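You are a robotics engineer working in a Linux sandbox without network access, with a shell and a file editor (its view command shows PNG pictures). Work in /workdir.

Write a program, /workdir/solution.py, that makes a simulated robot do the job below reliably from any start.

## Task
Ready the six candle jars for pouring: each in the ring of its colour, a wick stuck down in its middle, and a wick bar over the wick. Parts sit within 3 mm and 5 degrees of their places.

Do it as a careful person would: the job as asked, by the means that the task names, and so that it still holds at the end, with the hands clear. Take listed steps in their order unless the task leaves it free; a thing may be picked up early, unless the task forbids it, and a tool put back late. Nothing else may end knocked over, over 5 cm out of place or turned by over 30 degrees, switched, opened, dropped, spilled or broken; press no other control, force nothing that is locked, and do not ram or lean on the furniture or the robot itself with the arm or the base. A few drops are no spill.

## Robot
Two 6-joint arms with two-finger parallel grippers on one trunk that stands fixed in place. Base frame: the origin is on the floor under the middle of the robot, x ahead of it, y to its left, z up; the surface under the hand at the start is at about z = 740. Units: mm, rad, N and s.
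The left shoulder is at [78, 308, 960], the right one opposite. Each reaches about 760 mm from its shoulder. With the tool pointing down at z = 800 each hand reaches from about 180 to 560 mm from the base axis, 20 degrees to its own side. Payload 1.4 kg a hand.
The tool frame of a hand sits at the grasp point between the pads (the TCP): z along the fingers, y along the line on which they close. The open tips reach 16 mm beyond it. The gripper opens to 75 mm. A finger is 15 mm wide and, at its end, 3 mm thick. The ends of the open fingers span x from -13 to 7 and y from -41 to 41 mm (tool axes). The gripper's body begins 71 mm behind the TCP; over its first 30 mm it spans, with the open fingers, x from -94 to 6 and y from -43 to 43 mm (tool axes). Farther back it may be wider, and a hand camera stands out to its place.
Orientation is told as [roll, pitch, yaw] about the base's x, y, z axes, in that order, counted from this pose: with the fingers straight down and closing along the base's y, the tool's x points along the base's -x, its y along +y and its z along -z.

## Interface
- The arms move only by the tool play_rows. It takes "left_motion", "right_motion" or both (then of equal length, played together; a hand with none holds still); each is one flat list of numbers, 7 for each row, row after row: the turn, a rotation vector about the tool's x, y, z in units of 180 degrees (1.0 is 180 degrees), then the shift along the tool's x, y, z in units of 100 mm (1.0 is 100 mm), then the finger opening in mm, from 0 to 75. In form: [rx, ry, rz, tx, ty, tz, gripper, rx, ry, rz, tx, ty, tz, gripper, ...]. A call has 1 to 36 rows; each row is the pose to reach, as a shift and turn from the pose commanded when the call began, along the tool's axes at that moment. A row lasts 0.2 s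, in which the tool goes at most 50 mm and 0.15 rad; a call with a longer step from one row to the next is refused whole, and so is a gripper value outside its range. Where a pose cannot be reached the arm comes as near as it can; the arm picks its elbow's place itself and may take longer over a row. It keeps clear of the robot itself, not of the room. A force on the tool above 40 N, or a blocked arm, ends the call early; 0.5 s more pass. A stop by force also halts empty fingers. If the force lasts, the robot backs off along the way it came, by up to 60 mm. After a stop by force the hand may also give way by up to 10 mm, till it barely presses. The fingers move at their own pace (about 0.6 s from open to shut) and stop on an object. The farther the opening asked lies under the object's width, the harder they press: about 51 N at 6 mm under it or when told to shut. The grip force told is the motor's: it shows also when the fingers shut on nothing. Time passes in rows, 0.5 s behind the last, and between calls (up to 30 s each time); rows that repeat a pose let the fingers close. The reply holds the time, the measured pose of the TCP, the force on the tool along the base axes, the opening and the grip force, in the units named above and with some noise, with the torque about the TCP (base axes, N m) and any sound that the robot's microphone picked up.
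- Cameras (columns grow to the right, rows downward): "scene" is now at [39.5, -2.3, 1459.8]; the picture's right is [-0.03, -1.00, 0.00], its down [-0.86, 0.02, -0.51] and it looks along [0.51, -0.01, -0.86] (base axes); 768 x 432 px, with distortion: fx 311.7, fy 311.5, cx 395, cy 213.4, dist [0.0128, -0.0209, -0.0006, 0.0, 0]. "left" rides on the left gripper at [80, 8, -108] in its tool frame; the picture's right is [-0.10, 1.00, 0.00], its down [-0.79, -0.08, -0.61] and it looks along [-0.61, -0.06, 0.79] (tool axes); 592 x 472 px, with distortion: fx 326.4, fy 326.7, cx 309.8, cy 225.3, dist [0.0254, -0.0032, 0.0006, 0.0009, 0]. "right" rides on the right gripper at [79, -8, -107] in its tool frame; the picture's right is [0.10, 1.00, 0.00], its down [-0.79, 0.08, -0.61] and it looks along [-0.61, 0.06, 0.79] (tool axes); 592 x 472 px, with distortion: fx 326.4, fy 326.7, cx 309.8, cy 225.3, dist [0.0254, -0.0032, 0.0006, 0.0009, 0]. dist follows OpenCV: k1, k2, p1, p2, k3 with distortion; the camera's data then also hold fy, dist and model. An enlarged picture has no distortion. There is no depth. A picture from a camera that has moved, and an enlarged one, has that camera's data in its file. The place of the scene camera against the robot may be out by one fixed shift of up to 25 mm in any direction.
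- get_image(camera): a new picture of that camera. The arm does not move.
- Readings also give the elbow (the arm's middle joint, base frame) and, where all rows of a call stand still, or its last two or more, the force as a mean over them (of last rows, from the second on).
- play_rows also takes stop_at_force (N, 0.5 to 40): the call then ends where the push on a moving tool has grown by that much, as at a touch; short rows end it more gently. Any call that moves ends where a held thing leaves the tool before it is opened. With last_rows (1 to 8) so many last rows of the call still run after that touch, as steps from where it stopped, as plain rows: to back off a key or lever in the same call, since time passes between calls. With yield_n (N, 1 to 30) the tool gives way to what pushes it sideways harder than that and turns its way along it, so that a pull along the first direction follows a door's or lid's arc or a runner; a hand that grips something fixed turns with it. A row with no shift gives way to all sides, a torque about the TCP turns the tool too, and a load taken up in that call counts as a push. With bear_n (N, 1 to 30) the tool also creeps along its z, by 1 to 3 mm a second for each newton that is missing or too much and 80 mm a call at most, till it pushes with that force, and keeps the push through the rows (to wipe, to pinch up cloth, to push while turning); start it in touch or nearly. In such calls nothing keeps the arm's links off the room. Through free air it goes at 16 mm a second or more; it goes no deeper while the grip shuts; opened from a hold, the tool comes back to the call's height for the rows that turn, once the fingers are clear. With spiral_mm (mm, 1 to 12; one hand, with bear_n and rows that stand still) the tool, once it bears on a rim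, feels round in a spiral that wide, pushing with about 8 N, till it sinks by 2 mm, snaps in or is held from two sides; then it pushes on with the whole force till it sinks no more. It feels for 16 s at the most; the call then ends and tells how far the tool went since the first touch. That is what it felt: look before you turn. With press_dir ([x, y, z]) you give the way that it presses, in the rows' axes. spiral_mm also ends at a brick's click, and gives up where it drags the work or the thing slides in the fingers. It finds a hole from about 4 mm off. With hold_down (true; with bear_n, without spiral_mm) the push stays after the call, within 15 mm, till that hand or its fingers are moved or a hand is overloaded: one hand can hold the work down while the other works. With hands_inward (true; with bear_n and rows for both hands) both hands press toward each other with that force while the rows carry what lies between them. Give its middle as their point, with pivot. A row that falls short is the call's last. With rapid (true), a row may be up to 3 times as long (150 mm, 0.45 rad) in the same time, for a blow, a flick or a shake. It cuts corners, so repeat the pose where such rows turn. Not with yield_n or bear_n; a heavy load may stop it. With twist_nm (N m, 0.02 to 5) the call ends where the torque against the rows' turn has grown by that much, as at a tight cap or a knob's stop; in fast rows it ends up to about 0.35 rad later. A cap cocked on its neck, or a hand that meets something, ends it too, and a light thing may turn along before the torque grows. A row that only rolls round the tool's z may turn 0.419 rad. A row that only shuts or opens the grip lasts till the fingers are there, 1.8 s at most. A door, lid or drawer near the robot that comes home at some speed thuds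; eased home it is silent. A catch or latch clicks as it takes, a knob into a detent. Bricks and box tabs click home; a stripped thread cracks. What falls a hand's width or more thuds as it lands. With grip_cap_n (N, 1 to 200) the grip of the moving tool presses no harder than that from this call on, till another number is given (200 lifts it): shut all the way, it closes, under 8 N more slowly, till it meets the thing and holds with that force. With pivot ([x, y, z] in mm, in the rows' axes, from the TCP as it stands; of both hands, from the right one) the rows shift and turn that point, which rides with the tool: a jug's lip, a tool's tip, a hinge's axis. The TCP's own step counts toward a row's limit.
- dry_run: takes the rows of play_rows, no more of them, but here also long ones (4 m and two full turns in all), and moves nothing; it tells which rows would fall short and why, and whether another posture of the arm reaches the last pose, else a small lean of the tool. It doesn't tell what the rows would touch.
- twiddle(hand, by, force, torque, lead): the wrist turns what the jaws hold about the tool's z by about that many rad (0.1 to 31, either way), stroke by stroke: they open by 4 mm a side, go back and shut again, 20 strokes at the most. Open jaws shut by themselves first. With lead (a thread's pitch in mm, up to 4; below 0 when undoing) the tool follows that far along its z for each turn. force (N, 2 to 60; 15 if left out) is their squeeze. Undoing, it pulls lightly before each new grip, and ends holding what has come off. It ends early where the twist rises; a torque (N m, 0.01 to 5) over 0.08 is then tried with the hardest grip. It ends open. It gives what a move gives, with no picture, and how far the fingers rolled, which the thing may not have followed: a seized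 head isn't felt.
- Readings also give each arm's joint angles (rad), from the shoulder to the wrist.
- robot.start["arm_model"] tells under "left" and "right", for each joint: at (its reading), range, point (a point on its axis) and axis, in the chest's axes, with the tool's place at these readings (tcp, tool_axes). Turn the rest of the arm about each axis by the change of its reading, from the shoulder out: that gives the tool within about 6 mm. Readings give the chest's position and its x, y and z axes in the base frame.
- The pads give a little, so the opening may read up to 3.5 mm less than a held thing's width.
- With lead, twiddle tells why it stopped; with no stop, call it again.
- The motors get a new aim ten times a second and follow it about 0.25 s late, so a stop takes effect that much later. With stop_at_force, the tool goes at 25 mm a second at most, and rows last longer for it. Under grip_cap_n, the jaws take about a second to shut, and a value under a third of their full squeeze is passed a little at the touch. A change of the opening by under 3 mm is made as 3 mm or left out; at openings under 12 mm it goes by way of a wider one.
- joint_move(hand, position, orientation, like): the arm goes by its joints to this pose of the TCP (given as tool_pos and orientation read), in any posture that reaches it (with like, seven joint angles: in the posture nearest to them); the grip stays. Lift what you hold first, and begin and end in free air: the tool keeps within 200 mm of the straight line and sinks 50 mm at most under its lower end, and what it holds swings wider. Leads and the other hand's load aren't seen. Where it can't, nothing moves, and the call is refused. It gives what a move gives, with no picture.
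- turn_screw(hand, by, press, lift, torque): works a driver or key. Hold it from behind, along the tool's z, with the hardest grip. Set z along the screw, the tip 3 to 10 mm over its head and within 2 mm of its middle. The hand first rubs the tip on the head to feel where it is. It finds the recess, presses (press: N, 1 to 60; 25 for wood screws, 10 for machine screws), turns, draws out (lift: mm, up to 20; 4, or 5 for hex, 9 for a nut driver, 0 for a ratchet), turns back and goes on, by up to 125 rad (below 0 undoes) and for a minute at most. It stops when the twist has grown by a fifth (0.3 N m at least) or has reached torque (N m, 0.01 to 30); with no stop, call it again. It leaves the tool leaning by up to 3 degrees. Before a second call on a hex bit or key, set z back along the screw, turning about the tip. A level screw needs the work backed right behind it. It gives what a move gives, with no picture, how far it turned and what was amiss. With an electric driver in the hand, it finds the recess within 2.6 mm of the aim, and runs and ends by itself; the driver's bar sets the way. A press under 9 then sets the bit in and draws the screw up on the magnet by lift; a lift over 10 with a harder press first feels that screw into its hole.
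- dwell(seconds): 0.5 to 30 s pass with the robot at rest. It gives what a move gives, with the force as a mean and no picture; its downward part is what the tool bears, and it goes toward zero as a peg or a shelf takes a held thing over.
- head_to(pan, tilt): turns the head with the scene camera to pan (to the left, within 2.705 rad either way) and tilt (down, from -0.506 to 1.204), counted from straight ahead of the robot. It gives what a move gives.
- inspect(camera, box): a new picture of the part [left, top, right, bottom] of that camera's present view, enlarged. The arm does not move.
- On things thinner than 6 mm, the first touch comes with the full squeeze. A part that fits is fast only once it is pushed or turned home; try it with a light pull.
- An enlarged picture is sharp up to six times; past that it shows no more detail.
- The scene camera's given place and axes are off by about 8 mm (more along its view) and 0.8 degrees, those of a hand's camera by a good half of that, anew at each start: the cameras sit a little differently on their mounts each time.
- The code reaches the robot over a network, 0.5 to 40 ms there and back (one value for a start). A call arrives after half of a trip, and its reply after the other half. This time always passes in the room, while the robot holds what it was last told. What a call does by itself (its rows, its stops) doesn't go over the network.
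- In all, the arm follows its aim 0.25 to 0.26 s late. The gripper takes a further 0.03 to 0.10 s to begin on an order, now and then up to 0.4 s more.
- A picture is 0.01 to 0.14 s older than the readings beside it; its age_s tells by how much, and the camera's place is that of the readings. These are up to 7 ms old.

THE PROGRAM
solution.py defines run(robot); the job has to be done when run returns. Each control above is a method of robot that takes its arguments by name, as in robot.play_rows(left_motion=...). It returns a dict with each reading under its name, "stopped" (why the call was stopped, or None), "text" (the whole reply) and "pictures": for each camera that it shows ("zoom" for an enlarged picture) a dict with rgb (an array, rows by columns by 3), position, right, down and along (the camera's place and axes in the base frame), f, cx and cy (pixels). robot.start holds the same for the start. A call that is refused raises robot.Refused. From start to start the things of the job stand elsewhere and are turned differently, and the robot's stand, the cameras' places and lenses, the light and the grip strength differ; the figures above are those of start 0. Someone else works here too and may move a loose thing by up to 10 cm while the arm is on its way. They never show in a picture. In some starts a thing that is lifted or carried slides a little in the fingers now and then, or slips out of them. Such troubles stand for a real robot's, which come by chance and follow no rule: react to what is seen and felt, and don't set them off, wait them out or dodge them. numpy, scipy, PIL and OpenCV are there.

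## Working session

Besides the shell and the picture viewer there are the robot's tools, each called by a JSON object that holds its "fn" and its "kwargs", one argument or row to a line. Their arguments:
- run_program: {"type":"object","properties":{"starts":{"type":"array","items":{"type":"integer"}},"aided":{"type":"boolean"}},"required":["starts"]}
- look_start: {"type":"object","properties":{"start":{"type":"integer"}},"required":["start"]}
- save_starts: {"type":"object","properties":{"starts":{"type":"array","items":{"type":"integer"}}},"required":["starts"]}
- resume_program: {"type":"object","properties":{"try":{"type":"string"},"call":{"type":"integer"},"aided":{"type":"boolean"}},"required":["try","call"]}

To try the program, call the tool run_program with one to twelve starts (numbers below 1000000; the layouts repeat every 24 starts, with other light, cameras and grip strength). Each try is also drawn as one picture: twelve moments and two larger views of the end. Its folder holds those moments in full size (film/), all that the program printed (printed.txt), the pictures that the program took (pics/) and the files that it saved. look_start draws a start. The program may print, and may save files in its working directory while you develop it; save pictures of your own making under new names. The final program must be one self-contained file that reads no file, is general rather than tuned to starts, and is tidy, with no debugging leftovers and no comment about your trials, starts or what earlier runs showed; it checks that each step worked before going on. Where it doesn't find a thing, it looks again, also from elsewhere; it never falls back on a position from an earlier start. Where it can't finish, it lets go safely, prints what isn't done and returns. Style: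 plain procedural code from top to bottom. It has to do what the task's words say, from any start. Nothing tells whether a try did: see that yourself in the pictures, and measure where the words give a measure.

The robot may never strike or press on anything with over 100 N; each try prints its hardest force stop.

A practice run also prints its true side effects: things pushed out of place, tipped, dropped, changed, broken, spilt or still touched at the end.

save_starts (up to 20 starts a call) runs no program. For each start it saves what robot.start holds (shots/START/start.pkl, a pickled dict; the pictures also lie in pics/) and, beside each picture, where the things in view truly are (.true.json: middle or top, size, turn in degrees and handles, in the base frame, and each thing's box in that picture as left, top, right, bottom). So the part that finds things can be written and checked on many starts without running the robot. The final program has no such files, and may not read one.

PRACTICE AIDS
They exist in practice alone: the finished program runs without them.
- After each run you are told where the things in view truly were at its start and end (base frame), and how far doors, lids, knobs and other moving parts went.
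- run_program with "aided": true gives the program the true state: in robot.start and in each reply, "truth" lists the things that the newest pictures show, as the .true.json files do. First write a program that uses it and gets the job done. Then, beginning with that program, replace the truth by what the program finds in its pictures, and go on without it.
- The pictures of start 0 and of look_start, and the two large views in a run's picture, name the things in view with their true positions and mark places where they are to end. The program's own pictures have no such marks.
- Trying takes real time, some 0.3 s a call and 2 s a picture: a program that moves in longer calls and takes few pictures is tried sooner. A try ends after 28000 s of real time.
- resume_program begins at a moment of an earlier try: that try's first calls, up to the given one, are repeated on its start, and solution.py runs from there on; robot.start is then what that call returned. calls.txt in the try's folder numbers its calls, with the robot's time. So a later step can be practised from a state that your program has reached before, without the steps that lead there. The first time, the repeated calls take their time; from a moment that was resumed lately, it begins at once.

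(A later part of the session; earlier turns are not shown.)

```bash
cd /workdir && cat src/a_geom.py src/b_shapes.py src/c_vision.py
```

```text
"""Ready six candle jars: jars into their rings, wicks into the jars, bars over the wicks.

Units are mm, rad and N. A pose is a 4 x 4 matrix. The world is the robot's base frame, tied to
the ring board: both arms and the scene camera are calibrated against its rings.
"""
from collections import Counter
from functools import lru_cache
from itertools import product
from types import SimpleNamespace

import cv2
import numpy as np
from scipy.optimize import least_squares
from scipy.spatial import ConvexHull
from scipy.spatial.transform import Rotation

# ---------------------------------------------------------------- geometry

DEG = np.pi / 180
EZ = np.array([0.0, 0.0, 1.0])


def rx(a):
    c, s = np.cos(a), np.sin(a)
    return np.array([[1, 0, 0], [0, c, -s], [0, s, c]])


def ry(a):
    c, s = np.cos(a), np.sin(a)
    return np.array([[c, 0, s], [0, 1, 0], [-s, 0, c]])


def rz(a):
    c, s = np.cos(a), np.sin(a)
    return np.array([[c, -s, 0], [s, c, 0], [0, 0, 1]])


def rot(vector):
    return cv2.Rodrigues(np.asarray(vector, float))[0]


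def rotvec(R):
    return Rotation.from_matrix(R).as_rotvec()


def pose(p=(0, 0, 0), R=np.eye(3)):
    T = np.eye(4)
    T[:3, :3], T[:3, 3] = R, p
    return T


def inv(T):
    return pose(-T[:3, :3].T @ T[:3, 3], T[:3, :3].T)


def apply(T, points):
    return np.asarray(points) @ T[:3, :3].T + T[:3, 3]


def nudged(T, step):
    """T shifted by step[:3] and turned about its own origin by step[3:], both in outer axes."""
    return pose(T[:3, 3] + step[:3], rot(step[3:]) @ T[:3, :3])


def shifted(T, shift):
    return pose(T[:3, 3] + shift, T[:3, :3])


def step_to(A, B):
    """The step for which nudged(A, step) is B."""
    return np.r_[B[:3, 3] - A[:3, 3], rotvec(B[:3, :3] @ A[:3, :3].T)]


def unit(v):
    return v / (np.linalg.norm(v, axis=-1, keepdims=True) + 1e-12)


def wrap(angle, period=2 * np.pi):
    return (angle + period / 2) % period - period / 2


def heading(v):
    return np.arctan2(v[1], v[0])


def lean(T):
    """Angle between a thing's own z and the vertical."""
    return np.arccos(np.clip(T[2, 2], -1, 1))


def upright(T):
    return pose(T[:3, 3], rz(heading(T[:3, 0])))


# ---------------------------------------------------------------- the arm's kinematics
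# Joints: yaw, shoulder, elbow, wrist pitch, wrist swing, roll. With all at 0 the tool points down.

SIDE = {"left": 1, "right": -1}
DOWN = np.diag([-1.0, 1.0, -1.0])
UPPER_ARM, FOREARM, WRIST = 264.0, np.array([245.0, 0, 60]), 74.0
TO_TCP = np.array([-44, 0, -166.3])
STRAIGHT = -np.arctan2(FOREARM[0], FOREARM[2])
Q_MIN = np.array([-2.5, -1.5, STRAIGHT + 0.12, -3.05, -1.48, -2.01])
Q_MAX = np.array([2.5, 2.0, 1.42, -0.07, 1.48, 2.01])


def shoulder(hand):
    return np.array([60.0, 300.0 * SIDE[hand], 960.0])


def chain(hand, q):
    """The tool's pose, and a point on and the direction of each joint's axis."""
    R0 = rz(q[0])
    R1 = R0 @ ry(q[1])
    R2 = R1 @ ry(q[2])
    R3 = R2 @ ry(q[3])
    R4 = R3 @ rx(q[4])
    R5 = R4 @ rz(q[5])
    points = np.cumsum([shoulder(hand), 20 * R0[:, 0], UPPER_ARM * R1[:, 2], R2 @ FOREARM,
                        -WRIST * R3[:, 2], np.zeros(3)], axis=0)
    axes = np.array([EZ, R0[:, 1], R0[:, 1], R0[:, 1], R3[:, 0], R4[:, 2]])
    return pose(points[5] + R5 @ TO_TCP, R5 @ DOWN), points, axes


def forward(hand, q):
    return chain(hand, q)[0]


def inverse(hand, T):
    """Joint angles for a tool pose; out of reach, the elbow comes out straight."""
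    R = T[:3, :3] @ DOWN
    w = T[:3, 3] - R @ TO_TCP - shoulder(hand)
    yaw = heading(w)
    M = rz(-yaw) @ R
    pitch = np.arctan2(M[0, 2], M[2, 2])
    r = np.hypot(w[0], w[1]) - 20 + WRIST * np.sin(pitch)
    z = w[2] + WRIST * np.cos(pitch)
    fore = np.linalg.norm(FOREARM)
    bend = np.arccos(np.clip((r * r + z * z - UPPER_ARM ** 2 - fore ** 2) / (2 * UPPER_ARM * fore), -1, 1))
    lift = np.arctan2(r, z) - np.arctan2(fore * np.sin(bend), UPPER_ARM + fore * np.cos(bend))
    elbow = bend + STRAIGHT
    return np.array([yaw, lift, elbow, pitch - lift - elbow, -np.arcsin(np.clip(M[1, 2], -1, 1)),
                     np.arctan2(M[1, 0], M[1, 1])])


def elbow_bend(q):
    return q[..., 2] - STRAIGHT


def within_limits(q, margin=0.0):
    return bool(np.all(q > Q_MIN + margin) and np.all(q < Q_MAX - margin))


def tool_axes(yaw, tilt, roll=0.0):
    """Fingers tilted from straight down toward the heading yaw, the camera on the low side."""
    return rz(yaw) @ rx(roll) @ ry(-tilt) @ DOWN


def gravity_torque(hand, q):
    """What the arm's own weight loads each joint with, in N m."""
    T, points, axes = chain(hand, q)
    centres = np.vstack([(points[1:4] + points[2:5]) / 2, points[4], apply(T, [-40, 0, -100])])
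    mass = np.array([1.47, 0.98, 0.47, 0.4, 0.6])
    carried = np.arange(1, 6) >= np.arange(6)[:, None]
    lever = ((centres - points[:, None]) * (mass * carried)[..., None]).sum(1)
    return -9.81e-3 * (axes[:, 0] * lever[:, 1] - axes[:, 1] * lever[:, 0])


# ---------------------------------------------------------------- shapes
# A part's origin is the middle of its underside, the board's and the card's the middle of its top.

TABLE = 740.0
BOARD_HALF, BOARD_TOP = np.array([95.0, 140.0]), 760.0
CARD_HALF, CARD_TOP = np.array([95.0, 55.0]), 745.0
RINGS = np.array([[x, y, 0] for x in (46.0, -46.0) for y in (92.0, 0.0, -92.0)])
RING_OUTER, POCKET_RADIUS, POCKET_DEPTH = 37.0, 29.0, 8.0
JAR_RADIUS, JAR_BORE, JAR_HEIGHT, JAR_FLOOR = 28.0, 25.0, 60.0, 6.0
TAB_RADIUS, TAB_HEIGHT, WICK_RADIUS, WICK_HEIGHT = 10.0, 1.9, 1.4, 88.0
BAR_HALF, BAR_HEIGHT, BOSS_HALF, BOSS_HEIGHT = np.array([38.0, 8.5]), 14.0, np.array([22.0, 8.5]), 4.0
SLOT_HALF = np.array([8.0, 3.5])
JAR_FLANK, JAR_FOOT = (26.9, 27.8), 26.0


def circle(radius, z, count):
    a = (np.arange(count) + 0.5) * 2 * np.pi / count
    return np.c_[radius * np.cos(a), radius * np.sin(a), np.full(count, z)]


def prism(radius, low, high, count=16):
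    return np.vstack([circle(radius, low, count), circle(radius, high, count)])


def block(half, low, high):
    return np.array([[x * half[0], y * half[1], z] for x in (-1, 1) for y in (-1, 1) for z in (low, high)])


# The corners of each shape's convex pieces.
PIECES = {
    "jar": [prism(JAR_RADIUS, 0, JAR_HEIGHT, 24)],
    "wick": [prism(TAB_RADIUS, 0, TAB_HEIGHT, 12), prism(WICK_RADIUS, 0, WICK_HEIGHT, 4)],
    "bar": [block(BAR_HALF, BOSS_HEIGHT, BAR_HEIGHT), block(BOSS_HALF, 0, BOSS_HEIGHT)],
}


def hand_pieces(hand, width):
    """Both fingers, the gripper's body, its motor, the camera's stalk and the camera, in tool axes."""
    profile = [(6, 16, 2.5), (-3, 15, 2.5), (6, 0, 5), (-18, 0, 5), (6, -64, 26), (-60, -44, 12), (-80, -64, 12)]
    fingers = [np.array([[x, side * (width / 2 + t), z] for x, z, thick in profile for t in (0, thick)])
               for side in (-1, 1)]
    y = 8 * SIDE[hand]
    camera = np.array([[x, y + t, z] for x, z in ((100, -124), (86, -106), (66, -120), (84, -138)) for t in (-14, 14)])
    return fingers + [block((50, 43), -95, -58) + [-44, 0, 0], prism(30, -190, -93, 8) + [-44, 0, 0],
                      block((45, 10), -132, -116) + [30, y, 0], camera]


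def skin(pieces, spacing):
    """Points all over the faces of convex pieces."""
    points = []
    for corners in pieces:
        for a, b, c in corners[ConvexHull(corners).simplices]:
            count = int(max(np.linalg.norm([b - a, c - a, c - b], axis=1)) / spacing) + 1
            i, j = np.triu_indices(count + 1)
            points.append(a + np.outer(count - j, b - a) / count + np.outer(i, c - a) / count)
    points = np.vstack(list(pieces) + points)
    return points[np.unique(np.round(points / spacing), axis=0, return_index=True)[1]]


@lru_cache(None)
def part_skin(kind):
    return skin(PIECES[kind], 5.0)


@lru_cache(None)
def hand_skin(hand, width):
    """Points on the fingers, and on the rest of the hand."""
    pieces = hand_pieces(hand, width)
    return skin(pieces[:2], 4.0), skin(pieces[2:], 6.0)


def round_edge(radius, z, up, outward, eye, count):
    """Points and tangents of the circle between a flat face (up: +-1) and a round one (outward: +-1)."""
    points, radial = circle(radius, z, count), circle(1, 0, count)
    view = unit(eye - points)
    seen = (up * view[:, 2] > 0.03) | ((outward > 0) & ((radial * view).sum(1) > 0.1))
    return points[seen], np.cross(EZ, radial)[seen]


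def straight_edge(a, b, spacing=3.0):
    count = max(3, int(np.linalg.norm(b - a) / spacing))
    return a + np.outer((np.arange(count) + 1) / (count + 1), b - a), np.tile(unit(b - a), (count, 1))


def flanks(radii, low, high, eye, spacing=3.0):
    """The two lines along which a round body stands out against its background."""
    spread = np.arccos(min(1.0, radii[1] / np.hypot(eye[0], eye[1])))
    sides = [rz(heading(eye) + side * spread)[:, 0] for side in (-1, 1)]
    return [straight_edge(radii[0] * side + low * EZ, radii[1] * side + high * EZ, spacing) for side in sides]


def block_edges(half, low, high, eye, top_only=False):
    corners = block(half, low, high)
    facing = [[eye[k] < corners[0, k] - 3, eye[k] > corners[7, k] + 3] for k in range(3)]
    edges = []
    for i in range(8):
        bits = (i >> 2, i >> 1 & 1, i & 1)
        for k in range(3):
            if not bits[k] and any(facing[m][bits[m]] for m in range(3) if m != k):
                if not top_only or (bits[2] and facing[2][1]):
                    edges.append(straight_edge(corners[i], corners[i + (4 >> k)], min(3.0, half[0] / 3)))
    return edges


def outline(kind, eye):
    """Points and tangents of the edges that a shape shows to an eye, all in the shape's own axes."""
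    if kind == "jar":
        edges = [round_edge(JAR_RADIUS, JAR_HEIGHT, 1, 1, eye, 48), round_edge(JAR_BORE, JAR_HEIGHT, 1, -1, eye, 48),
                 round_edge(JAR_FOOT, 0, -1, 1, eye, 36)] + flanks(JAR_FLANK, 0, JAR_HEIGHT, eye)
    elif kind == "wick":
        edges = [round_edge(TAB_RADIUS, TAB_HEIGHT, 1, 1, eye, 32), round_edge(TAB_RADIUS, 0, -1, 1, eye, 24)]
        edges += flanks((WICK_RADIUS, WICK_RADIUS), 10, WICK_HEIGHT - 2, eye)
    elif kind == "wick end":
        edges = flanks((WICK_RADIUS, WICK_RADIUS), WICK_HEIGHT - 22, WICK_HEIGHT - 2, eye, 1.5)
    elif kind == "bar":
        edges = block_edges(BAR_HALF, BOSS_HEIGHT, BAR_HEIGHT, eye) + block_edges(SLOT_HALF, 0, BAR_HEIGHT, eye, True)
    elif kind == "card":
        edges = block_edges(CARD_HALF, TABLE - CARD_TOP, 0, eye, True)
    elif kind == "ring":
        edges = [round_edge(RING_OUTER, 0, 1, -1, eye, 48), round_edge(POCKET_RADIUS, 0, 1, -1, eye, 48)]
    else:
        rings = [(middle, outline("ring", eye - middle)) for middle in RINGS]
        edges = [(points[::2] + middle, tangents[::2]) for middle, (points, tangents) in rings]
    return np.vstack([e[0] for e in edges]), np.vstack([e[1] for e in edges])


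# Obstacles are upright columns. Their footprint is what lies within thickness of the line that runs
# round a rectangle at the distance radius: a box, a disc or a ring.

def column(T, top, half=(0, 0), thickness=0.0, radius=0.0):
    return [T[0, 3], T[1, 3], heading(T[:3, 0]), half[0], half[1], thickness, radius, top]


def plan_distances(columns, points):
    """Seen from above, how far each point (across) is from each column (down)."""
    x, y, yaw, half_x, half_y, thickness, radius, _ = np.array(columns).T[..., None]
    dx, dy, c, s = points[:, 0] - x, points[:, 1] - y, np.cos(yaw), np.sin(yaw)
    u, v = np.maximum(np.abs(c * dx + s * dy) - half_x, 0), np.maximum(np.abs(c * dy - s * dx) - half_y, 0)
    return np.maximum(np.abs(np.sqrt(u * u + v * v) - radius) - thickness, 0)


def clearance(columns, points, enough=20.0):
    """The least distance of these points from the columns, up to enough."""
    columns, centre = np.array(columns), points.mean(0)
    spread = np.linalg.norm(points[:, :2] - centre[:2], axis=1).max()
    near = plan_distances(columns, centre[None])[:, 0] < spread + enough
    near &= columns[:, -1] > points[:, 2].min() - enough
    if not near.any():
        return enough
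    columns = columns[near]
    points = points[points[:, 2] < columns[:, -1].max() + enough]
    above = np.maximum(points[:, 2] - columns[:, -1:], 0)
    return min(enough, np.sqrt(np.min(plan_distances(columns, points) ** 2 + above ** 2)))


def columns_of(kind, T):
    """A part as obstacles."""
    z = T[2, 3]
    if kind == "jar" and lean(T) < 5 * DEG:
        return [column(T, z + JAR_HEIGHT, thickness=(JAR_RADIUS - JAR_BORE) / 2, radius=(JAR_RADIUS + JAR_BORE) / 2)]
    if kind == "wick" and lean(T) < 5 * DEG:
        return [column(T, z + TAB_HEIGHT, thickness=TAB_RADIUS), column(T, z + WICK_HEIGHT, thickness=WICK_RADIUS)]
    corners = apply(T, np.vstack(PIECES[kind]))
    centre, size, turn = cv2.minAreaRect(corners[:, :2].astype(np.float32))
    return [column(pose([*centre, 0], rz(turn * DEG)), corners[:, 2].max(), np.array(size) / 2)]

# ---------------------------------------------------------------- pictures and edge fitting

def make_view(picture):
    """A picture with its camera, and its edges as double-angle vectors of at most unit length."""
    axes = Rotation.from_matrix(np.array([picture[k] for k in ("right", "down", "along")], float).T).as_matrix()
    rgb = cv2.GaussianBlur(np.asarray(picture["rgb"], np.float32), (0, 0), 0.7)
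    gx, gy = (cv2.Scharr(rgb, -1, dx, 1 - dx) / 32 for dx in (1, 0))
    edges = np.dstack([(gx * gx - gy * gy).sum(2), 2 * (gx * gy).sum(2)])
    power = np.hypot(edges[..., 0], edges[..., 1])
    noise = 6 * np.median(power) + 4
    edges /= (cv2.dilate(power, np.ones((3, 3))) + noise)[..., None]
    return SimpleNamespace(
        given=pose(picture["position"], axes), camera=pose(picture["position"], axes), rgb=rgb, edges=edges,
        noise=np.sqrt(noise), masked=np.zeros(power.shape, np.uint8), dist=picture.get("dist"),
        focal=np.array([picture["f"], picture.get("fy") or picture["f"]]), middle=np.array([picture["cx"], picture["cy"]]))


def project(view, points):
    v = (points - view.camera[:3, 3]) @ view.camera[:3, :3]
    n = v[..., :2] / np.maximum(v[..., 2:], 5.0)
    if view.dist is not None:
        k1, k2, p1, p2 = view.dist[:4]
        x, y = np.clip(n[..., 0], -1.5, 1.5), np.clip(n[..., 1], -1.5, 1.5)
        r2 = x * x + y * y
        n = n * (1 + k1 * r2 + k2 * r2 * r2)[..., None] + np.stack(
            [2 * p1 * x * y + p2 * (r2 + 2 * x * x), p1 * (r2 + 2 * y * y) + 2 * p2 * x * y], -1)
    return n * view.focal + view.middle


def sample(image, pixels):
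    """The image at an array of pixel positions; zero outside it."""
    grid = np.asarray(pixels, np.float32)
    values = cv2.remap(image, grid.reshape(-1, grid.shape[-2], 2), None, cv2.INTER_LINEAR)
    return values.reshape(grid.shape[:-1] + image.shape[2:])


def cover(view, pieces, margin=3):
    """Mask of the picture's pixels that these convex pieces cover."""
    mask = np.zeros(view.masked.shape, np.uint8)
    for corners in pieces:
        if ((corners - view.camera[:3, 3]) @ view.camera[:3, 2]).min() > 10:
            hull = cv2.convexHull(np.clip(project(view, corners), -4000, 4000).astype(np.int32))
            cv2.fillConvexPoly(mask, hull, 1)
    return cv2.dilate(mask, np.ones((2 * margin + 1,) * 2, np.uint8))


def visible_outline(view, kind, T, hidden):
    """The outline in the shape's own axes, without what is off the picture or hidden."""
    points, tangents = outline(kind, apply(inv(T), view.camera[:3, 3]))
    if len(points) == 0:
        return points, tangents
    free = cv2.copyMakeBorder(1 - hidden[4:-4, 4:-4], 4, 4, 4, 4, cv2.BORDER_CONSTANT).astype(np.float32)
    seen = sample(free, project(view, apply(T, points))) > 0.5
    return points[seen], tangents[seen]


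def image_outline(view, points, tangents):
    """Pixels and unit normals of an outline."""
    pixels = project(view, points)
    along = unit(project(view, points + 0.3 * tangents) - pixels)
    return pixels, along[..., ::-1] * [1, -1]


def shift_rates(view, points, normals, T, spread):
    """How many pixels each edge point moves across its edge for each column of spread."""
    pixels = project(view, points)
    moves = spread[:3].T[:, None] + np.cross(spread[3:].T[:, None], points - T[:3, 3])
    return (((project(view, points + 1e-3 * moves) - pixels) * normals).sum(-1) * 1e3).T


def search(view, kind, T, spread, hidden):
    """Coarse to fine, the w for which the outline at nudged(T, spread @ w) lies best on edges."""
    rng, size = np.random.default_rng(0), spread.shape[1]
    local, local_tangents = visible_outline(view, kind, T, np.zeros_like(hidden))
    if len(local) < 12:
        return np.zeros(size)
    keep = rng.permutation(len(local))[:140]
    arms, tangents = local[keep] @ T[:3, :3].T, local_tangents[keep] @ T[:3, :3].T
    rates = shift_rates(view, arms + T[:3, 3], image_outline(view, arms + T[:3, 3], tangents)[1], T, spread)
    metric = rates.T @ rates / len(rates)
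    reach = np.sqrt(np.clip(np.linalg.eigvalsh(metric), 0, None))
    blur = 1.0
    while np.prod(np.maximum(1, 2.5 * reach / blur)) > 1500:
        blur *= 1.3
    edges = view.edges * (1 - hidden[..., None])
    w = np.vstack([np.zeros(size), rng.uniform(-2.2, 2.2, (1500, size))])
    while True:
        steps = w @ spread.T
        turns = Rotation.from_rotvec(steps[:, 3:]).as_matrix().transpose(0, 2, 1)
        pixels, n = image_outline(view, arms @ turns + (T[:3, 3] + steps[:, :3])[:, None], tangents @ turns)
        found = sample(cv2.GaussianBlur(edges, (0, 0), blur) * max(1.0, blur / 1.2), pixels)
        score = (found[..., 0] * (n[..., 0] ** 2 - n[..., 1] ** 2) + found[..., 1] * 2 * n[..., 0] * n[..., 1]).mean(1)
        w = w[np.argsort(0.004 * (w * w).sum(1) - score)[:25]]
        if blur < 0.8:
            return w[0]
        jitter = np.linalg.cholesky(np.linalg.inv(4 * np.eye(size) + metric / blur ** 2))
        w = np.vstack([w, np.repeat(w, 24, axis=0) + rng.normal(0, 0.8, (600, size)) @ jitter.T])
        blur *= 0.65


def edge_offsets(view, pixels, normals, reach):
    """How far along each normal the nearest clear edge lies, in pixels; NaN where there is none."""
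    s = np.arange(-reach - 1, reach + 1.01, 0.25)
    line = pixels[:, None] + normals[:, None] * s[:, None]
    colours = sample(view.rgb, line)
    slope = np.linalg.norm(colours[:, 4:] - colours[:, :-4], axis=2)
    s, found = s[2:-2], sample(view.edges, line)[:, 2:-2]
    double = np.c_[normals[:, 0] ** 2 - normals[:, 1] ** 2, 2 * normals[:, 0] * normals[:, 1]]
    aligned = (found * double[:, None]).sum(2) > 0.3
    peak = aligned[:, 2:-2] & (slope[:, 2:-2] >= np.max([slope[:, k:k + len(s) - 4] for k in range(5)], axis=0))
    merit = np.where(peak, np.sqrt(slope[:, 2:-2]) / (1 + (s[2:-2] / reach) ** 2), 0)
    best, rows = merit.argmax(1) + 2, np.arange(len(pixels))
    weight = np.clip(slope - 0.7 * slope[rows, best][:, None], 0, None) * (np.abs(s - s[best][:, None]) < 1.1) + 1e-9
    return np.where(merit.max(1) > 0, (weight * s).sum(1) / weight.sum(1), np.nan)


def fit(view, kind, T, spread, hidden=None):
    """Fits a shape to the picture's edges, near T.

    The columns of spread are the steps by which it may be off. The result has the pose, the number
    of edge points in view, the share of them that lie on an edge, and the fit's information matrix.
    """
    hidden = view.masked if hidden is None else view.masked | hidden
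    w = search(view, kind, T, spread, hidden)
    near = np.clip(0.65 * view.focal[0] / np.linalg.norm((T - view.camera)[:3, 3]), 1.0, 1.6)
    for reach in (3.0, 2.0, 1.5, 1.5, 1.5):
        at = nudged(T, spread @ w)
        local, tangents = visible_outline(view, kind, at, hidden)
        if len(local) < 12:
            return SimpleNamespace(pose=T, count=0, support=0.0, information=np.zeros((6, 6)))
        points = apply(at, local)
        pixels, normals = image_outline(view, points, tangents @ at[:3, :3].T)
        offsets = np.nan_to_num(edge_offsets(view, pixels, normals, reach), nan=99.0)
        weight = (offsets < 9) / (1 + (offsets / (0.4 * reach)) ** 2)
        rates = shift_rates(view, points, normals, at, np.eye(6))
        information = rates.T @ (rates * weight[:, None])
        pull = spread.T @ rates.T @ (weight * offsets) - w
        w = w + np.linalg.solve(spread.T @ information @ spread + np.eye(len(w)), pull)
    return SimpleNamespace(pose=nudged(T, spread @ w), count=len(local), support=np.mean(np.abs(offsets) < near),
                           information=information)


def leeway(shift, turn=0.0, axes=np.eye(3)):
    """A spread for fit: how far a pose may be off along and about three axes."""
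    sizes = np.r_[np.broadcast_to(shift, 3), np.broadcast_to(turn, 3)]
    return (np.kron(np.eye(2), axes) * sizes)[:, sizes > 0]


def scan(view, kind, turns, places):
    """How well a shape's outline lies on the picture's edges, for each of many turns (down) and places (across)."""
    edges, scores = cv2.GaussianBlur(view.edges, (0, 0), 1.2), np.zeros((len(turns), len(places)))
    size = 0.3 * (view.camera[2, 3] - TABLE)
    tiles = np.floor(places[:, 0] / size) * 1000 + np.floor(places[:, 1] / size)
    for tile in np.unique(tiles):
        part = places[tiles == tile]
        for k, R in enumerate(turns):
            T = pose(part.mean(0), R)
            local, tangents = outline(kind, apply(inv(T), view.camera[:3, 3]))
            skip = max(1, len(local) // 50)
            arms = local[::skip] @ R.T
            n = image_outline(view, arms + T[:3, 3], tangents[::skip] @ R.T)[1]
            double = np.c_[n[:, 0] ** 2 - n[:, 1] ** 2, 2 * n[:, 0] * n[:, 1]].ravel() / len(n)
            found = sample(edges, project(view, part[:, None] + arms))
            scores[k, tiles == tile] = found.reshape(len(part), -1) @ double
    return scores


def grid(low, high, spacing, z):
    x, y = np.meshgrid(np.arange(low[0], high[0], spacing), np.arange(low[1], high[1], spacing))
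    return np.c_[x.ravel(), y.ravel(), np.full(x.size, z)]
```

```bash
cd /workdir && cat src/d_arm.py src/g_hands.py
```

```text
# ---------------------------------------------------------------- the arms
# An arm's calibration holds, in this order: shift and turn of its base, five joint offsets,
# four joints' sag for each N m, shift and turn of its camera.

USUAL_CALIBRATION = np.r_[np.zeros(4), -0.8 * DEG, np.zeros(6), 0.4e-3, 1.0e-3, 6e-3, 23e-3, np.zeros(6)]
CALIBRATION_SCATTER = np.r_[25, 25, 8, 0.5 * DEG, 0.7 * DEG, [1.2 * DEG] * 3, [3 * DEG] * 3,
                            0.4e-3, 0.7e-3, 4e-3, 10e-3, 4, 4, 8, [0.35 * DEG] * 3]
YAW_PLAY = 0.15 * DEG
FRICTION = np.array([4, 14, 9, 6, 7, 6]) * 1e-3  # how far a sliding joint trails its command
JITTER = np.array([3, 4, 5, 3.5, 2.3, 2.5]) * 1e-3  # how far from its mark a joint comes to rest
USUAL_BIAS = np.array([0, 1, -4, 1, 0, 0]) * 1e-3  # command less reading at which a joint bears no friction
STIFFNESS = np.array([80, 80, 80, 10, 10, 10.0])  # N m / rad
OPEN = 75.0
TCP = np.zeros(3)


class Trouble(Exception):
    """A step did not work out; the scene has to be looked at anew."""


def make_arm(robot, hand):
    arm = SimpleNamespace(robot=robot, hand=hand, calibration=USUAL_CALIBRATION.copy(), sightings=[], slack=0.0,
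                          q=None, command=None, grip=OPEN, bias=None, hold=None, load=0.0)
    take_readings(arm, robot.start)
    return arm


def take_readings(arm, reply):
    """The joint angles are told coarsely; the finely told place of the tool sharpens them."""
    a, side = reply[arm.hand + "_joint angles"], SIDE[arm.hand]
    q = np.array([-side * a[0], a[1], a[3] - np.pi / 2, a[4] - np.pi / 2, side * (a[5] - np.pi / 2), side * a[6]])
    T, origins, axes = chain(arm.hand, q)
    q += np.linalg.pinv(np.cross(axes, T[:3, 3] - origins).T) @ (reply[arm.hand + "_tool_pos"] - T[:3, 3])
    if arm.q is not None:
        arm.slack = np.clip(arm.slack + q[0] - arm.q[0], -YAW_PLAY, YAW_PLAY)
    arm.q, arm.width, arm.force = q, reply[arm.hand + "_width"], np.array(reply[arm.hand + "_wrist_force"])


def joint_errors(hand, q, calibration, slack):
    return np.r_[-slack, calibration[6:11]] + np.r_[0, calibration[11:15], 0] * gravity_torque(hand, q)


def base_error(hand, calibration):
    return nudged(pose(shoulder(hand)), calibration[:6]) @ pose(-shoulder(hand))


def true_pose(hand, q, calibration, slack):
    return base_error(hand, calibration) @ forward(hand, q + joint_errors(hand, q, calibration, slack))


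def tool_pose(arm, q=None):
    """Where the tool truly is at these readings, or now."""
    return true_pose(arm.hand, arm.q if q is None else q, arm.calibration, arm.slack)


def joints_for(arm, T):
    """The readings at which the tool truly is at T."""
    q = inverse(arm.hand, inv(base_error(arm.hand, arm.calibration)) @ T)
    return q - joint_errors(arm.hand, q, arm.calibration, arm.slack) if q[2] > STRAIGHT else np.r_[q[:2], -np.pi, q[3:]]


def nearest_joints(arm, T):
    """The readings for T or, if that lies too far out, for the first pose in reach on the way to the shoulder."""
    q = joints_for(arm, T)
    while q[2] < Q_MIN[2] + 0.08:
        T = shifted(T, 2 * unit(shoulder(arm.hand) - T[:3, 3]))
        q = joints_for(arm, T)
    return q


def lead_for(arm, q, point, force):
    """How far the soft joints must be commanded ahead for a point of the tool to push upward with a force."""
    T, origins, axes = chain(arm.hand, q)
    return force * np.cross(axes, apply(T, point) - origins)[:, 2] / 1000 / STIFFNESS


def synchronise(arm):
    """Rows count from the last command; this makes that command known by going to where the arm is."""
    arm.command, arm.bias = np.clip(arm.q, Q_MIN + [0, 0, 0.1, 0, 0, 0], Q_MAX), USUAL_BIAS.copy()
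    T = forward(arm.hand, arm.command)
    angles = Rotation.from_matrix(T[:3, :3] @ DOWN).as_euler("xyz")
    try:
        take_readings(arm, arm.robot.joint_move(hand=arm.hand, position=T[:3, 3].tolist(), orientation=angles.tolist()))
    except arm.robot.Refused as refusal:
        print("The %s arm stays as it is: %s" % (arm.hand, refusal))


def play(arm, commands):
    """Plays joint commands, one for each row."""
    commands = np.clip(commands, Q_MIN - 0.02, Q_MAX + 0.02)
    for first in range(0, len(commands), 36):
        start, part, rows = inv(forward(arm.hand, arm.command)), commands[first:first + 36], []
        for q in part:
            T = start @ forward(arm.hand, q)
            rows += [*(rotvec(T[:3, :3]) / np.pi), *(T[:3, 3] / 100), arm.grip]
        try:
            reply = arm.robot.play_rows(**{arm.hand + "_motion": [float(v) for v in rows]})
        except arm.robot.Refused as refusal:
            raise Trouble("a move was refused: %s" % refusal)
        arm.command = part[-1]
        take_readings(arm, reply)
        LOG.append(("play", arm.hand, reply["time_s"], arm.command.copy(), arm.q.copy(), arm.force, arm.width, reply["stopped"], {k:v for k,v in reply.items() if k in ("text","truth")}))  # DEV
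        if reply["stopped"] or "out of reach" in reply["text"]:
            synchronise(arm)
            if reply["stopped"] or np.abs(commands[-1] - arm.q).max() > 0.08:
                raise Trouble(reply["stopped"] or "the %s arm fell short" % arm.hand)


def eased(hand, path, pace):
    """Rows along a joint path that start and end softly; pace is the share of the top speed.

    A nearly straight elbow is moved slowly, or else the arm is not where it is read to be for a while.
    """
    path = np.array(path)
    fine = np.vstack([np.linspace(a, b, 6, endpoint=False) for a, b in zip(path, path[1:])] + [path[-1:]])
    poses = [forward(hand, q) for q in fine]
    steps = np.array([step_to(a, b) for a, b in zip(poses, poses[1:])])
    cost = np.maximum(np.linalg.norm(steps[:, :3], axis=1) / 46, np.linalg.norm(steps[:, 3:], axis=1) / 0.138)
    cost = np.maximum(cost, pace * np.abs(np.diff(12 / np.maximum(elbow_bend(fine), 0.15))))
    along = np.r_[0, np.cumsum(cost + 1e-9)]
    count = int(np.ceil(along[-1] / pace + min(2, 3 * along[-1])))
    speed = np.minimum(1, np.minimum(np.arange(count) + 1, count - np.arange(count)) / 3)
    marks = np.cumsum(speed) / speed.sum() * along[-1]
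    return list(np.array([np.interp(marks, along, fine[:, j]) for j in range(6)]).T)


def follow(arm, legs, pace=1.0, free=True):
    """Moves along joint paths. Moving joints are led by their friction, the others are left at ease."""
    rows, command, last, way = [], arm.command, arm.q, np.zeros(6)
    for leg in legs:
        path = [command]
        for q in leg:
            moves = np.abs(q - last) > 1.5e-3
            way, last = np.where(moves, np.sign(q - last), way), np.where(moves, q, last)
            command = q + arm.bias + way * FRICTION + lead_for(arm, q, TCP, arm.load)
            path.append(command)
        rows += eased(arm.hand, path, pace)
    play(arm, rows)
    if free:
        arm.bias += np.abs(way) * np.clip(0.35 * (last - arm.q), -4e-3, 4e-3)


def straight(arm, A, B):
    """Joint path along the straight line between two tool poses."""
    step = step_to(A, B)
    count = int(max(np.linalg.norm(step[:3]) / 15, np.linalg.norm(step[3:]) / 0.15)) + 1
    return [nearest_joints(arm, nudged(A, step * (k + 1) / count)) for k in range(count)]


def set_grip(arm, width):
    arm.grip = float(width)
    play(arm, [arm.command] * 2)


def point_rates(arm, point):
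    """How a point that rides with the tool moves for each joint's turn, one column a joint."""
    T, origins, axes = chain(arm.hand, arm.q + joint_errors(arm.hand, arm.q, arm.calibration, arm.slack))
    return base_error(arm.hand, arm.calibration)[:3, :3] @ np.cross(axes, apply(T, point) - origins).T


def trim(arm, point, goal, gauge, joints=(1, 3, 4), tries=8, free=True):
    """Moves as few joints as need be till each entry of gauge @ (goal - point) is within 1.

    The joints stick and slip, so each try ends a little off by chance; the first good one is kept.
    """
    for attempt in range(tries + 1):
        error = gauge @ (goal - apply(tool_pose(arm), point))
        if np.abs(error).max() < 1 + 0.06 * attempt or attempt == tries:
            return np.abs(error).max()
        options = []
        for subset in range(1, 2 ** len(joints)):
            used = [j for k, j in enumerate(joints) if subset >> k & 1]
            rates = gauge @ point_rates(arm, point)[:, used]
            change = np.linalg.solve(rates.T @ rates + 200 * np.eye(len(used)), rates.T @ error)
            miss = np.sum((rates @ change - error) ** 2) + np.sum((rates * JITTER[used]) ** 2) / 2
            options.append((miss + 200 * change @ change, used, change))
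        _, used, change = min(options, key=lambda option: option[0])
        q = arm.q.copy()
        q[used] += np.sign(change) * np.clip(np.abs(change), 3e-3, 0.08)
        follow(arm, [[q]], 0.4, free)


def aim(arm, point, goal, tolerance, free=True):
    """Sets the wrist so that the point will meet its goal when the arm sinks by its shoulder alone."""
    arc = point_rates(arm, point)[:, 1]
    return trim(arm, point, goal, np.c_[np.eye(2), -arc[:2] / arc[2]] / tolerance, (3, 4), free=free)


def sink(arm, point, z, free=False):
    """Lowers a point to a height by the shoulder alone, the steadiest way that the arm can move."""
    q = arm.q.copy()
    q[1] += (z - apply(tool_pose(arm), point)[2]) / point_rates(arm, point)[2, 1]
    if q[1] > arm.q[1] + 2e-3:
        follow(arm, [[q]], 0.2, free)


def glide(arm, point, goal, free=False):
    """A short straight move of a point, by shoulder and wrist."""
    q, joints = arm.q.copy(), [1, 3, 4]
    q[joints] += np.linalg.solve(point_rates(arm, point)[:, joints], goal - apply(tool_pose(arm), point))
    follow(arm, [[q]], 0.2, free)


def parked(arm):
    """The posture in which an arm is clear of the table and out of the scene camera's view."""
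    return np.array([0.25 * SIDE[arm.hand], -0.38, 0.0, -0.15, 0, 0])


def camera_pose(arm, sighting, calibration):
    mount = sighting.mount @ nudged(pose(), calibration[15:])
    return true_pose(arm.hand, sighting.q, calibration, sighting.slack) @ mount


def look(arm):
    """A view from the hand's camera, taken once the arm has settled, with the hand itself masked."""
    take_readings(arm, arm.robot.dwell(seconds=0.5))
    reply = arm.robot.get_image(camera=arm.hand)
    picture = reply["pictures"][arm.hand]
    view = make_view(picture)
    view.sighting = SimpleNamespace(q=arm.q, slack=arm.slack, mount=inv(forward(arm.hand, arm.q)) @ view.given)
    view.camera, view.tool = camera_pose(arm, view.sighting, arm.calibration), tool_pose(arm)
    view.masked = cover(view, [apply(view.tool, piece) for piece in hand_pieces(arm.hand, arm.width)[:3]])
    log_view(view, ("look", arm.hand, pack(picture), vars(view.sighting).copy(), view.camera, view.tool, arm.width, reply.get('truth')))  # DEV
    return view


def calibrate(arm, board):
    """Fits the arm's calibration to all its sightings of the board, and gives each one's misfit."""
    def residuals(x):
        calibration = USUAL_CALIBRATION + x * CALIBRATION_SCATTER
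        seen = [s.weight @ step_to(board, camera_pose(arm, s, calibration) @ s.board) for s in arm.sightings]
        return np.concatenate(seen + [x])

    result = least_squares(residuals, (arm.calibration - USUAL_CALIBRATION) / CALIBRATION_SCATTER, max_nfev=6)
    arm.calibration = USUAL_CALIBRATION + result.x * CALIBRATION_SCATTER
    return np.sqrt(np.mean(result.fun[:6 * len(arm.sightings)].reshape(-1, 6) ** 2, axis=1))


def swivel(view, T, shift, turn):
    """The leeway of a thing in a view whose camera may be shifted and turned."""
    spread = leeway(shift, turn)
    spread[:3, 3:] = np.cross(spread[3:, 3:].T, T[:3, 3] - view.camera[:3, 3]).T
    return spread


def board_viewpoints(arm, board, count, seed):
    """Joint angles, as unlike each other as can be, from which the hand's camera sees the board."""
    rng, found = np.random.default_rng(seed), []
    for _ in range(1500):
        target = apply(board, rng.uniform(-1, 1, 3) * [25, 60, 0])
        yaw = heading(target - shoulder(arm.hand)) + rng.uniform(-85, 85) * DEG
        R = tool_axes(yaw, rng.uniform(0, 50) * DEG, rng.uniform(-12, 12) * DEG)
        T = pose(target - R @ ([80, 0, -107] + rng.uniform(220, 340) * unit(np.array([-0.3, 0, 1]))), R)
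        q = joints_for(arm, T)
        if within_limits(q, 0.12) and elbow_bend(q) > 42 * DEG and 900 < T[2, 3] and T[0, 3] < 600:
            found.append(q)
    found = np.array(found)
    scaled = (found - found.mean(0)) / found.std(0)
    chosen = [np.argmin((scaled ** 2).sum(1))]
    while len(chosen) < count:
        chosen.append(np.argmax(np.linalg.norm(scaled[:, None] - scaled[chosen], axis=2).min(1)))
    return sorted(found[chosen], key=lambda q: q[5])


def sight_board(arm, board):
    """Adds what the hand's camera sees of the board to the arm's calibration."""
    view = look(arm)
    seen = fit(view, "board", board, swivel(view, board, 8.0, (3 if len(arm.sightings) < 2 else 1.5) * DEG))
    if seen.count > 130 and seen.support > 0.75:
        scatter = np.linalg.inv(seen.information) + np.diag([0.3] * 3 + [0.05 * DEG] * 3) ** 2
        view.sighting.board = inv(view.camera) @ seen.pose
        view.sighting.weight = np.linalg.inv(np.linalg.cholesky(scatter))
        arm.sightings.append(view.sighting)
        calibrate(arm, board)


def calibrate_arm(arm, board):
    """Views the board from many sides, till enough of the sightings agree with each other."""
    for seed in (1, 2, 3):
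        for q in board_viewpoints(arm, board, 10, seed):
            follow(arm, [[q]])
            sight_board(arm, board)
        follow(arm, [[parked(arm)]])
        while arm.sightings and calibrate(arm, board).max() > 2.0:
            del arm.sightings[calibrate(arm, board).argmax()]
        note("calibrated", None, arm.hand, calibrate(arm, board))  # DEV
        if len(arm.sightings) >= 7:
            return
    raise Trouble("the %s hand's camera does not make out the board" % arm.hand)
# ---------------------------------------------------------------- picking up and setting down
# While a part is held, arm.hold is its pose in the tool's axes.

WEIGHT = {"jar": 1.0, "wick": 0.0, "bar": 0.1}
PRESS, DRAG_PRESS = 10.0, 3.5
MISFIT_ACCEPTED = {"jar": 0.9, "wick": 0.65, "bar": 0.65}


def travel(scene, arm, goal, load=None):
    """Takes the hand, with the thing that it holds, to a posture in free air."""
    points = apply(arm.hold, part_skin(load.kind)) if load else np.zeros((0, 3))
    follow(arm, [[q] for q in route(arm, goal, obstacles(scene, load), points)])


def park(scene, arm):
    if np.abs(arm.q - parked(arm)).max() > 0.1:
        travel(scene, arm, parked(arm))
        synchronise(arm)


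def slide(arm, tool, pace=0.5, free=True):
    follow(arm, [straight(arm, tool_pose(arm), tool)], pace, free)


def rise(arm, height):
    slide(arm, shifted(tool_pose(arm), height * EZ), free=False)


def held_pose(arm):
    return tool_pose(arm) @ arm.hold


def holds(arm, kind):
    return THICKNESS[kind] - 4.5 < arm.width < THICKNESS[kind] + 3 and arm.width > 0.8


def check_grip(arm, kind):
    if not holds(arm, kind):
        raise Trouble("the fingers do not hold the %s" % kind)


def hover_over(scene, stance):
    """Takes the open hand to a stance's height above it, and gives the view from there."""
    stance.arm.grip = stance.opening
    travel(scene, stance.arm, nearest_joints(stance.arm, shifted(stance.tool, stance.lift * EZ)))
    return look(stance.arm)


def see_again(scene, view, thing):
    """Where a view from the hand shows a thing that is about to be taken."""
    if thing.ring is not None:
        seen = see_seated(scene, view, thing.kind, thing.ring, thing.pose)
        if seen is None:
            thing.good = None
            raise Trouble("the %s is not seen at its ring" % thing.kind)
        return seen
    seen = recognise(scene, view, thing.kind, thing.pose, 0.12, 0.7)
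    note("pick", view, thing.kind, thing.pose, seen and seen.pose, seen and seen.support)  # DEV
    if seen is None:
        scene.misses.append(thing.pose)
        raise Trouble("the %s is not where it was" % thing.kind)
    return seen.pose


def reach_for(scene, thing, stance):
    """Brings the open fingers round a thing, and moves the stance to where the thing is found."""
    arm, kind = stance.arm, thing.kind
    seen = see_again(scene, hover_over(scene, stance), thing)
    change, thing.pose = upright(seen) @ inv(upright(thing.pose)), seen
    stance.tool, stance.part = change @ stance.tool, change @ stance.part
    slide(arm, shifted(stance.tool, 7 * EZ))
    aim(arm, TCP, stance.tool[:3, 3], 1.0)
    sink(arm, TCP, stance.tool[2, 3])
    miss = tool_pose(arm)[:3, 3] - stance.tool[:3, 3]
    note("reached", None, miss)  # DEV
    if miss[2] > 3:
        sink(arm, TCP, stance.tool[2, 3])
    if tool_pose(arm)[2, 3] > stance.tool[2, 3] + 5:
        raise Trouble("the fingers do not get down to the %s" % kind)


def take(scene, thing, stance):
    """Grips a thing. The pads centre it and turn it their way, but leave its swing between them as it is."""
    arm = stance.arm
    reach_for(scene, thing, stance)
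    set_grip(arm, 0)
    check_grip(arm, thing.kind)
    planned = inv(stance.tool) @ stance.part
    arm.hold = nudged(planned, step_to(planned, inv(tool_pose(arm)) @ stance.part) * [1, 0, 1, 0, 1, 0])
    note("grip", None, thing.kind, arm.hold[:3, 3], arm.width)  # DEV
    arm.load = WEIGHT[thing.kind]
    thing.ring = thing.good = None


def pinch(scene, thing, stance):
    """Closes the fingers on a bar and opens them again, which turns it their way."""
    reach_for(scene, thing, stance)
    set_grip(stance.arm, 0)
    note("pinch", None, stance.arm.width)  # DEV
    thing.pose = stance.part
    let_go(stance.arm, stance.arm.width + 15, stance.lift)


def drag(scene, thing, stance):
    """Presses a fingertip lightly on a bar and pulls it along."""
    arm = stance.arm
    reach_for(scene, thing, stance)
    start, arm.load = tool_pose(arm), -DRAG_PRESS
    slide(arm, start, 0.25, False)
    slide(arm, shifted(start, stance.pull), 0.2, False)
    note("dragged", None, tool_pose(arm)[:3, 3] - start[:3, 3], arm.force)  # DEV
    thing.pose, arm.load = stance.part, 0.0
    rise(arm, stance.lift)


def let_go(arm, opening, lift):
    set_grip(arm, min(opening, OPEN))
    arm.hold, arm.load = None, 0.0
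    rise(arm, lift)


def see_load(arm, kind, insist=True, inside=None):
    """Takes a picture and corrects the hold by it; the part may have slid and swung between the pads."""
    check_grip(arm, kind)
    view = look(arm)
    T, hidden = view.tool @ arm.hold, inside and jar_wall(view, inside.pose)
    swing = np.r_[np.cross(view.tool[:3, 1], view.tool[:3, :3] @ arm.hold[:3, 3]), view.tool[:3, 1]]
    fits = []
    for slip, sway in ((0.2, 0.2),) if inside else ((2.5, 1.5), (6.0, 6.0)):
        spread = np.c_[leeway((slip, 1.2, slip), (0.7 * DEG, 0, 0.7 * DEG), view.tool[:3, :3]), swing * sway * DEG]
        fits.append(fit(view, kind, T, spread, hidden))
        note("held", view, kind, T, fits[-1].pose, fits[-1].support, fits[-1].count)  # DEV
    seen = fits[-1] if fits[-1].support > fits[0].support + 0.07 else fits[0]
    if seen.support > 0.45:
        arm.hold = inv(view.tool) @ seen.pose
    elif insist:
        raise Trouble("the %s is not seen in the hand" % kind)
    view.masked |= cover(view, [apply(view.tool @ arm.hold, piece) for piece in PIECES[kind]])
    return view


def goal_for(scene, view, kind, ring):
    goal = see_goal(scene, view, kind, ring)
    if goal is None:
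        raise Trouble("the jar is not seen in its ring")
    return goal[:3, 3]


def bring(arm, stance, place, pace=0.5):
    """Takes the held part straight to a place, turned as planned."""
    slide(arm, pose(place, stance.part[:3, :3]) @ inv(arm.hold), pace)


def carry_over(scene, thing, stance, aside=0.0):
    part = shifted(stance.part, stance.lift * EZ + aside)
    travel(scene, stance.arm, nearest_joints(stance.arm, part @ inv(stance.arm.hold)), thing)


def lower(arm, goal, depth, tolerance):
    """Lowers the held part's foot through goal and on by depth, and gives how far above goal it ends."""
    foot = arm.hold[:3, 3]
    miss = aim(arm, foot, goal, tolerance)
    note("aimed", None, miss, held_pose(arm)[:3, 3] - goal)  # DEV
    sink(arm, foot, goal[2] - depth)
    note("sunk", None, held_pose(arm)[:3, 3] - goal, lean(held_pose(arm)) / DEG)  # DEV
    return held_pose(arm)[2, 3] - goal[2]


def set_down(scene, thing, stance):
    """Sets the held thing down on the table or the card."""
    arm = stance.arm
    carry_over(scene, thing, stance)
    bring(arm, stance, stance.part[:3, 3] + 8 * EZ)
    lower(arm, stance.part[:3, 3], 1.5, 2.0)
    thing.pose = stance.part
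    let_go(arm, RELEASE_OPENING[thing.kind], stance.lift)


def place_jar(scene, stance, ring):
    arm = stance.arm
    goal = goal_for(scene, see_load(arm, "jar"), "jar", ring)
    for _ in range(3):
        bring(arm, stance, goal + (POCKET_DEPTH + 8) * EZ)
        goal = goal_for(scene, see_load(arm, "jar"), "jar", ring)
        lower(arm, goal + (POCKET_DEPTH - 2) * EZ, 2.0, 0.7)
        glide(arm, arm.hold[:3, 3], goal - 1.5 * EZ)
        note("down", None, held_pose(arm)[:3, 3] - goal, lean(held_pose(arm)) / DEG)  # DEV
        if held_pose(arm)[2, 3] < goal[2] + POCKET_DEPTH / 2:
            return
    raise Trouble("the jar does not go into its ring")


def press(arm, point, force):
    """Pushes straight down through a point that rests on something, then eases off; tells whether it got there."""
    pushing, felt = arm.q + arm.bias, 0.0
    for _ in range(3):
        pushing = pushing + lead_for(arm, arm.q, point, felt - force)
        play(arm, list(np.linspace(arm.command, pushing, 7)[1:]) + [pushing] * 5)
        felt = max(0.0, arm.force[2])
        note("press", None, held_pose(arm)[:3, 3], arm.force)  # DEV
        if felt > 0.75 * force:
            break
    play(arm, np.linspace(pushing, pushing + 0.85 * (arm.q + arm.bias - pushing), 5)[1:])
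    note("eased", None, held_pose(arm)[:3, 3], arm.force)  # DEV
    return felt > 0.75 * force


def place_wick(scene, stance, ring):
    arm = stance.arm
    goal = goal_for(scene, see_load(arm, "wick"), "wick", ring)
    bring(arm, stance, goal + 8 * EZ)
    goal = goal_for(scene, see_load(arm, "wick", False, seated(scene, "jar", ring)), "wick", ring)
    lower(arm, goal, 2.0, 0.5)
    for _ in range(3):
        if np.linalg.norm(held_pose(arm)[:2, 3] - goal[:2]) > 1.2:
            glide(arm, arm.hold[:3, 3], goal + 6 * EZ)
            lower(arm, goal, 2.0, 0.5)
    if not press(arm, arm.hold[:3, 3], PRESS):
        raise Trouble("the wick was not pressed down")


def slot_offset(stance):
    """How far the middle of the slot lies beside that of the underside, for a bar that is held rolled."""
    return BAR_HEIGHT / 2 * (stance.part[:3, 2] * [1, 1, 0])


def thread_bar(scene, stance, ring):
    """Brings the bar's slot down over the wick's tip."""
    arm, slot = stance.arm, slot_offset(stance)
    view = see_load(arm, "bar")
    goal, wick = goal_for(scene, view, "bar", ring), measure(scene, view, "wick", ring)
    if wick is None:
        seated(scene, "wick", ring).good = None
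        raise Trouble("the wick is not seen in its jar")
    tip = apply(wick.pose, WICK_HEIGHT * EZ) + goal - seat(scene, "bar", ring)[:3, 3] - goal_shift(scene, "bar", ring)
    bring(arm, stance, tip - slot + 7 * EZ)
    lower(arm, tip - slot / 2, 5.0, 0.7)
    bring(arm, stance, goal - slot + 10 * EZ, 0.25)
    if held_pose(arm)[2, 3] > goal[2] + 20:
        raise Trouble("the bar does not go over the wick")


def land_bar(scene, stance, ring):
    """Sets the threaded bar on the jar's rim; held rolled, it touches with its lower edge first."""
    goal = goal_for(scene, see_load(stance.arm, "bar", False), "bar", ring)
    touch = BAR_HALF[1] * np.sin(lean(stance.part))
    lower(stance.arm, goal - slot_offset(stance) + (touch + 2.5) * EZ, 2.5, 0.6)


def check_seat(scene, view, thing):
    """Settles by a view from the hand whether a part sits well, sits amiss, or is not at its seat at all."""
    seen = measure(scene, view, thing.kind, thing.ring) or measure(scene, view, thing.kind, thing.ring, STRAY_LEEWAY)
    thing.looks += 1
    if seen is None:
        if thing.looks >= MOST_LOOKS:
            scene.misses.append(thing.pose)
            lost = KINDS[KINDS.index(thing.kind):]
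            scene.things = [other for other in scene.things if other.ring != thing.ring or other.kind not in lost]
        raise Trouble("the %s is not seen at its place" % thing.kind)
    note("CHECK", None, thing.kind, thing.ring, seen.misfit)  # DEV
    accepted = MISFIT_ACCEPTED[thing.kind] + 0.1 * (scene.tries[thing.kind, thing.ring] - 1)
    thing.pose, thing.good = seen.pose, seen.misfit < np.clip(accepted, 0.65, 0.9)


def place(scene, thing, stance, ring, threaded):
    """Seats the held thing and looks whether it sits well. A bar may be on its wick already."""
    arm, kind = stance.arm, thing.kind
    if threaded:
        bring(arm, stance, held_pose(arm)[:3, 3] + 9 * EZ, 0.25)
    elif kind == "bar":
        carry_over(scene, thing, stance, -20 * np.sign(stance.part[0, 1]) * stance.part[:3, 1])
        thread_bar(scene, stance, ring)
    else:
        carry_over(scene, thing, stance)
    {"jar": place_jar, "wick": place_wick, "bar": land_bar}[kind](scene, stance, ring)
    thing.pose, thing.ring, thing.good, thing.looks = seat(scene, kind, ring), ring, None, 0
    scene.tries[kind, ring] += 1
    let_go(arm, stance.opening, stance.lift)
    check_seat(scene, look(arm), thing)
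```

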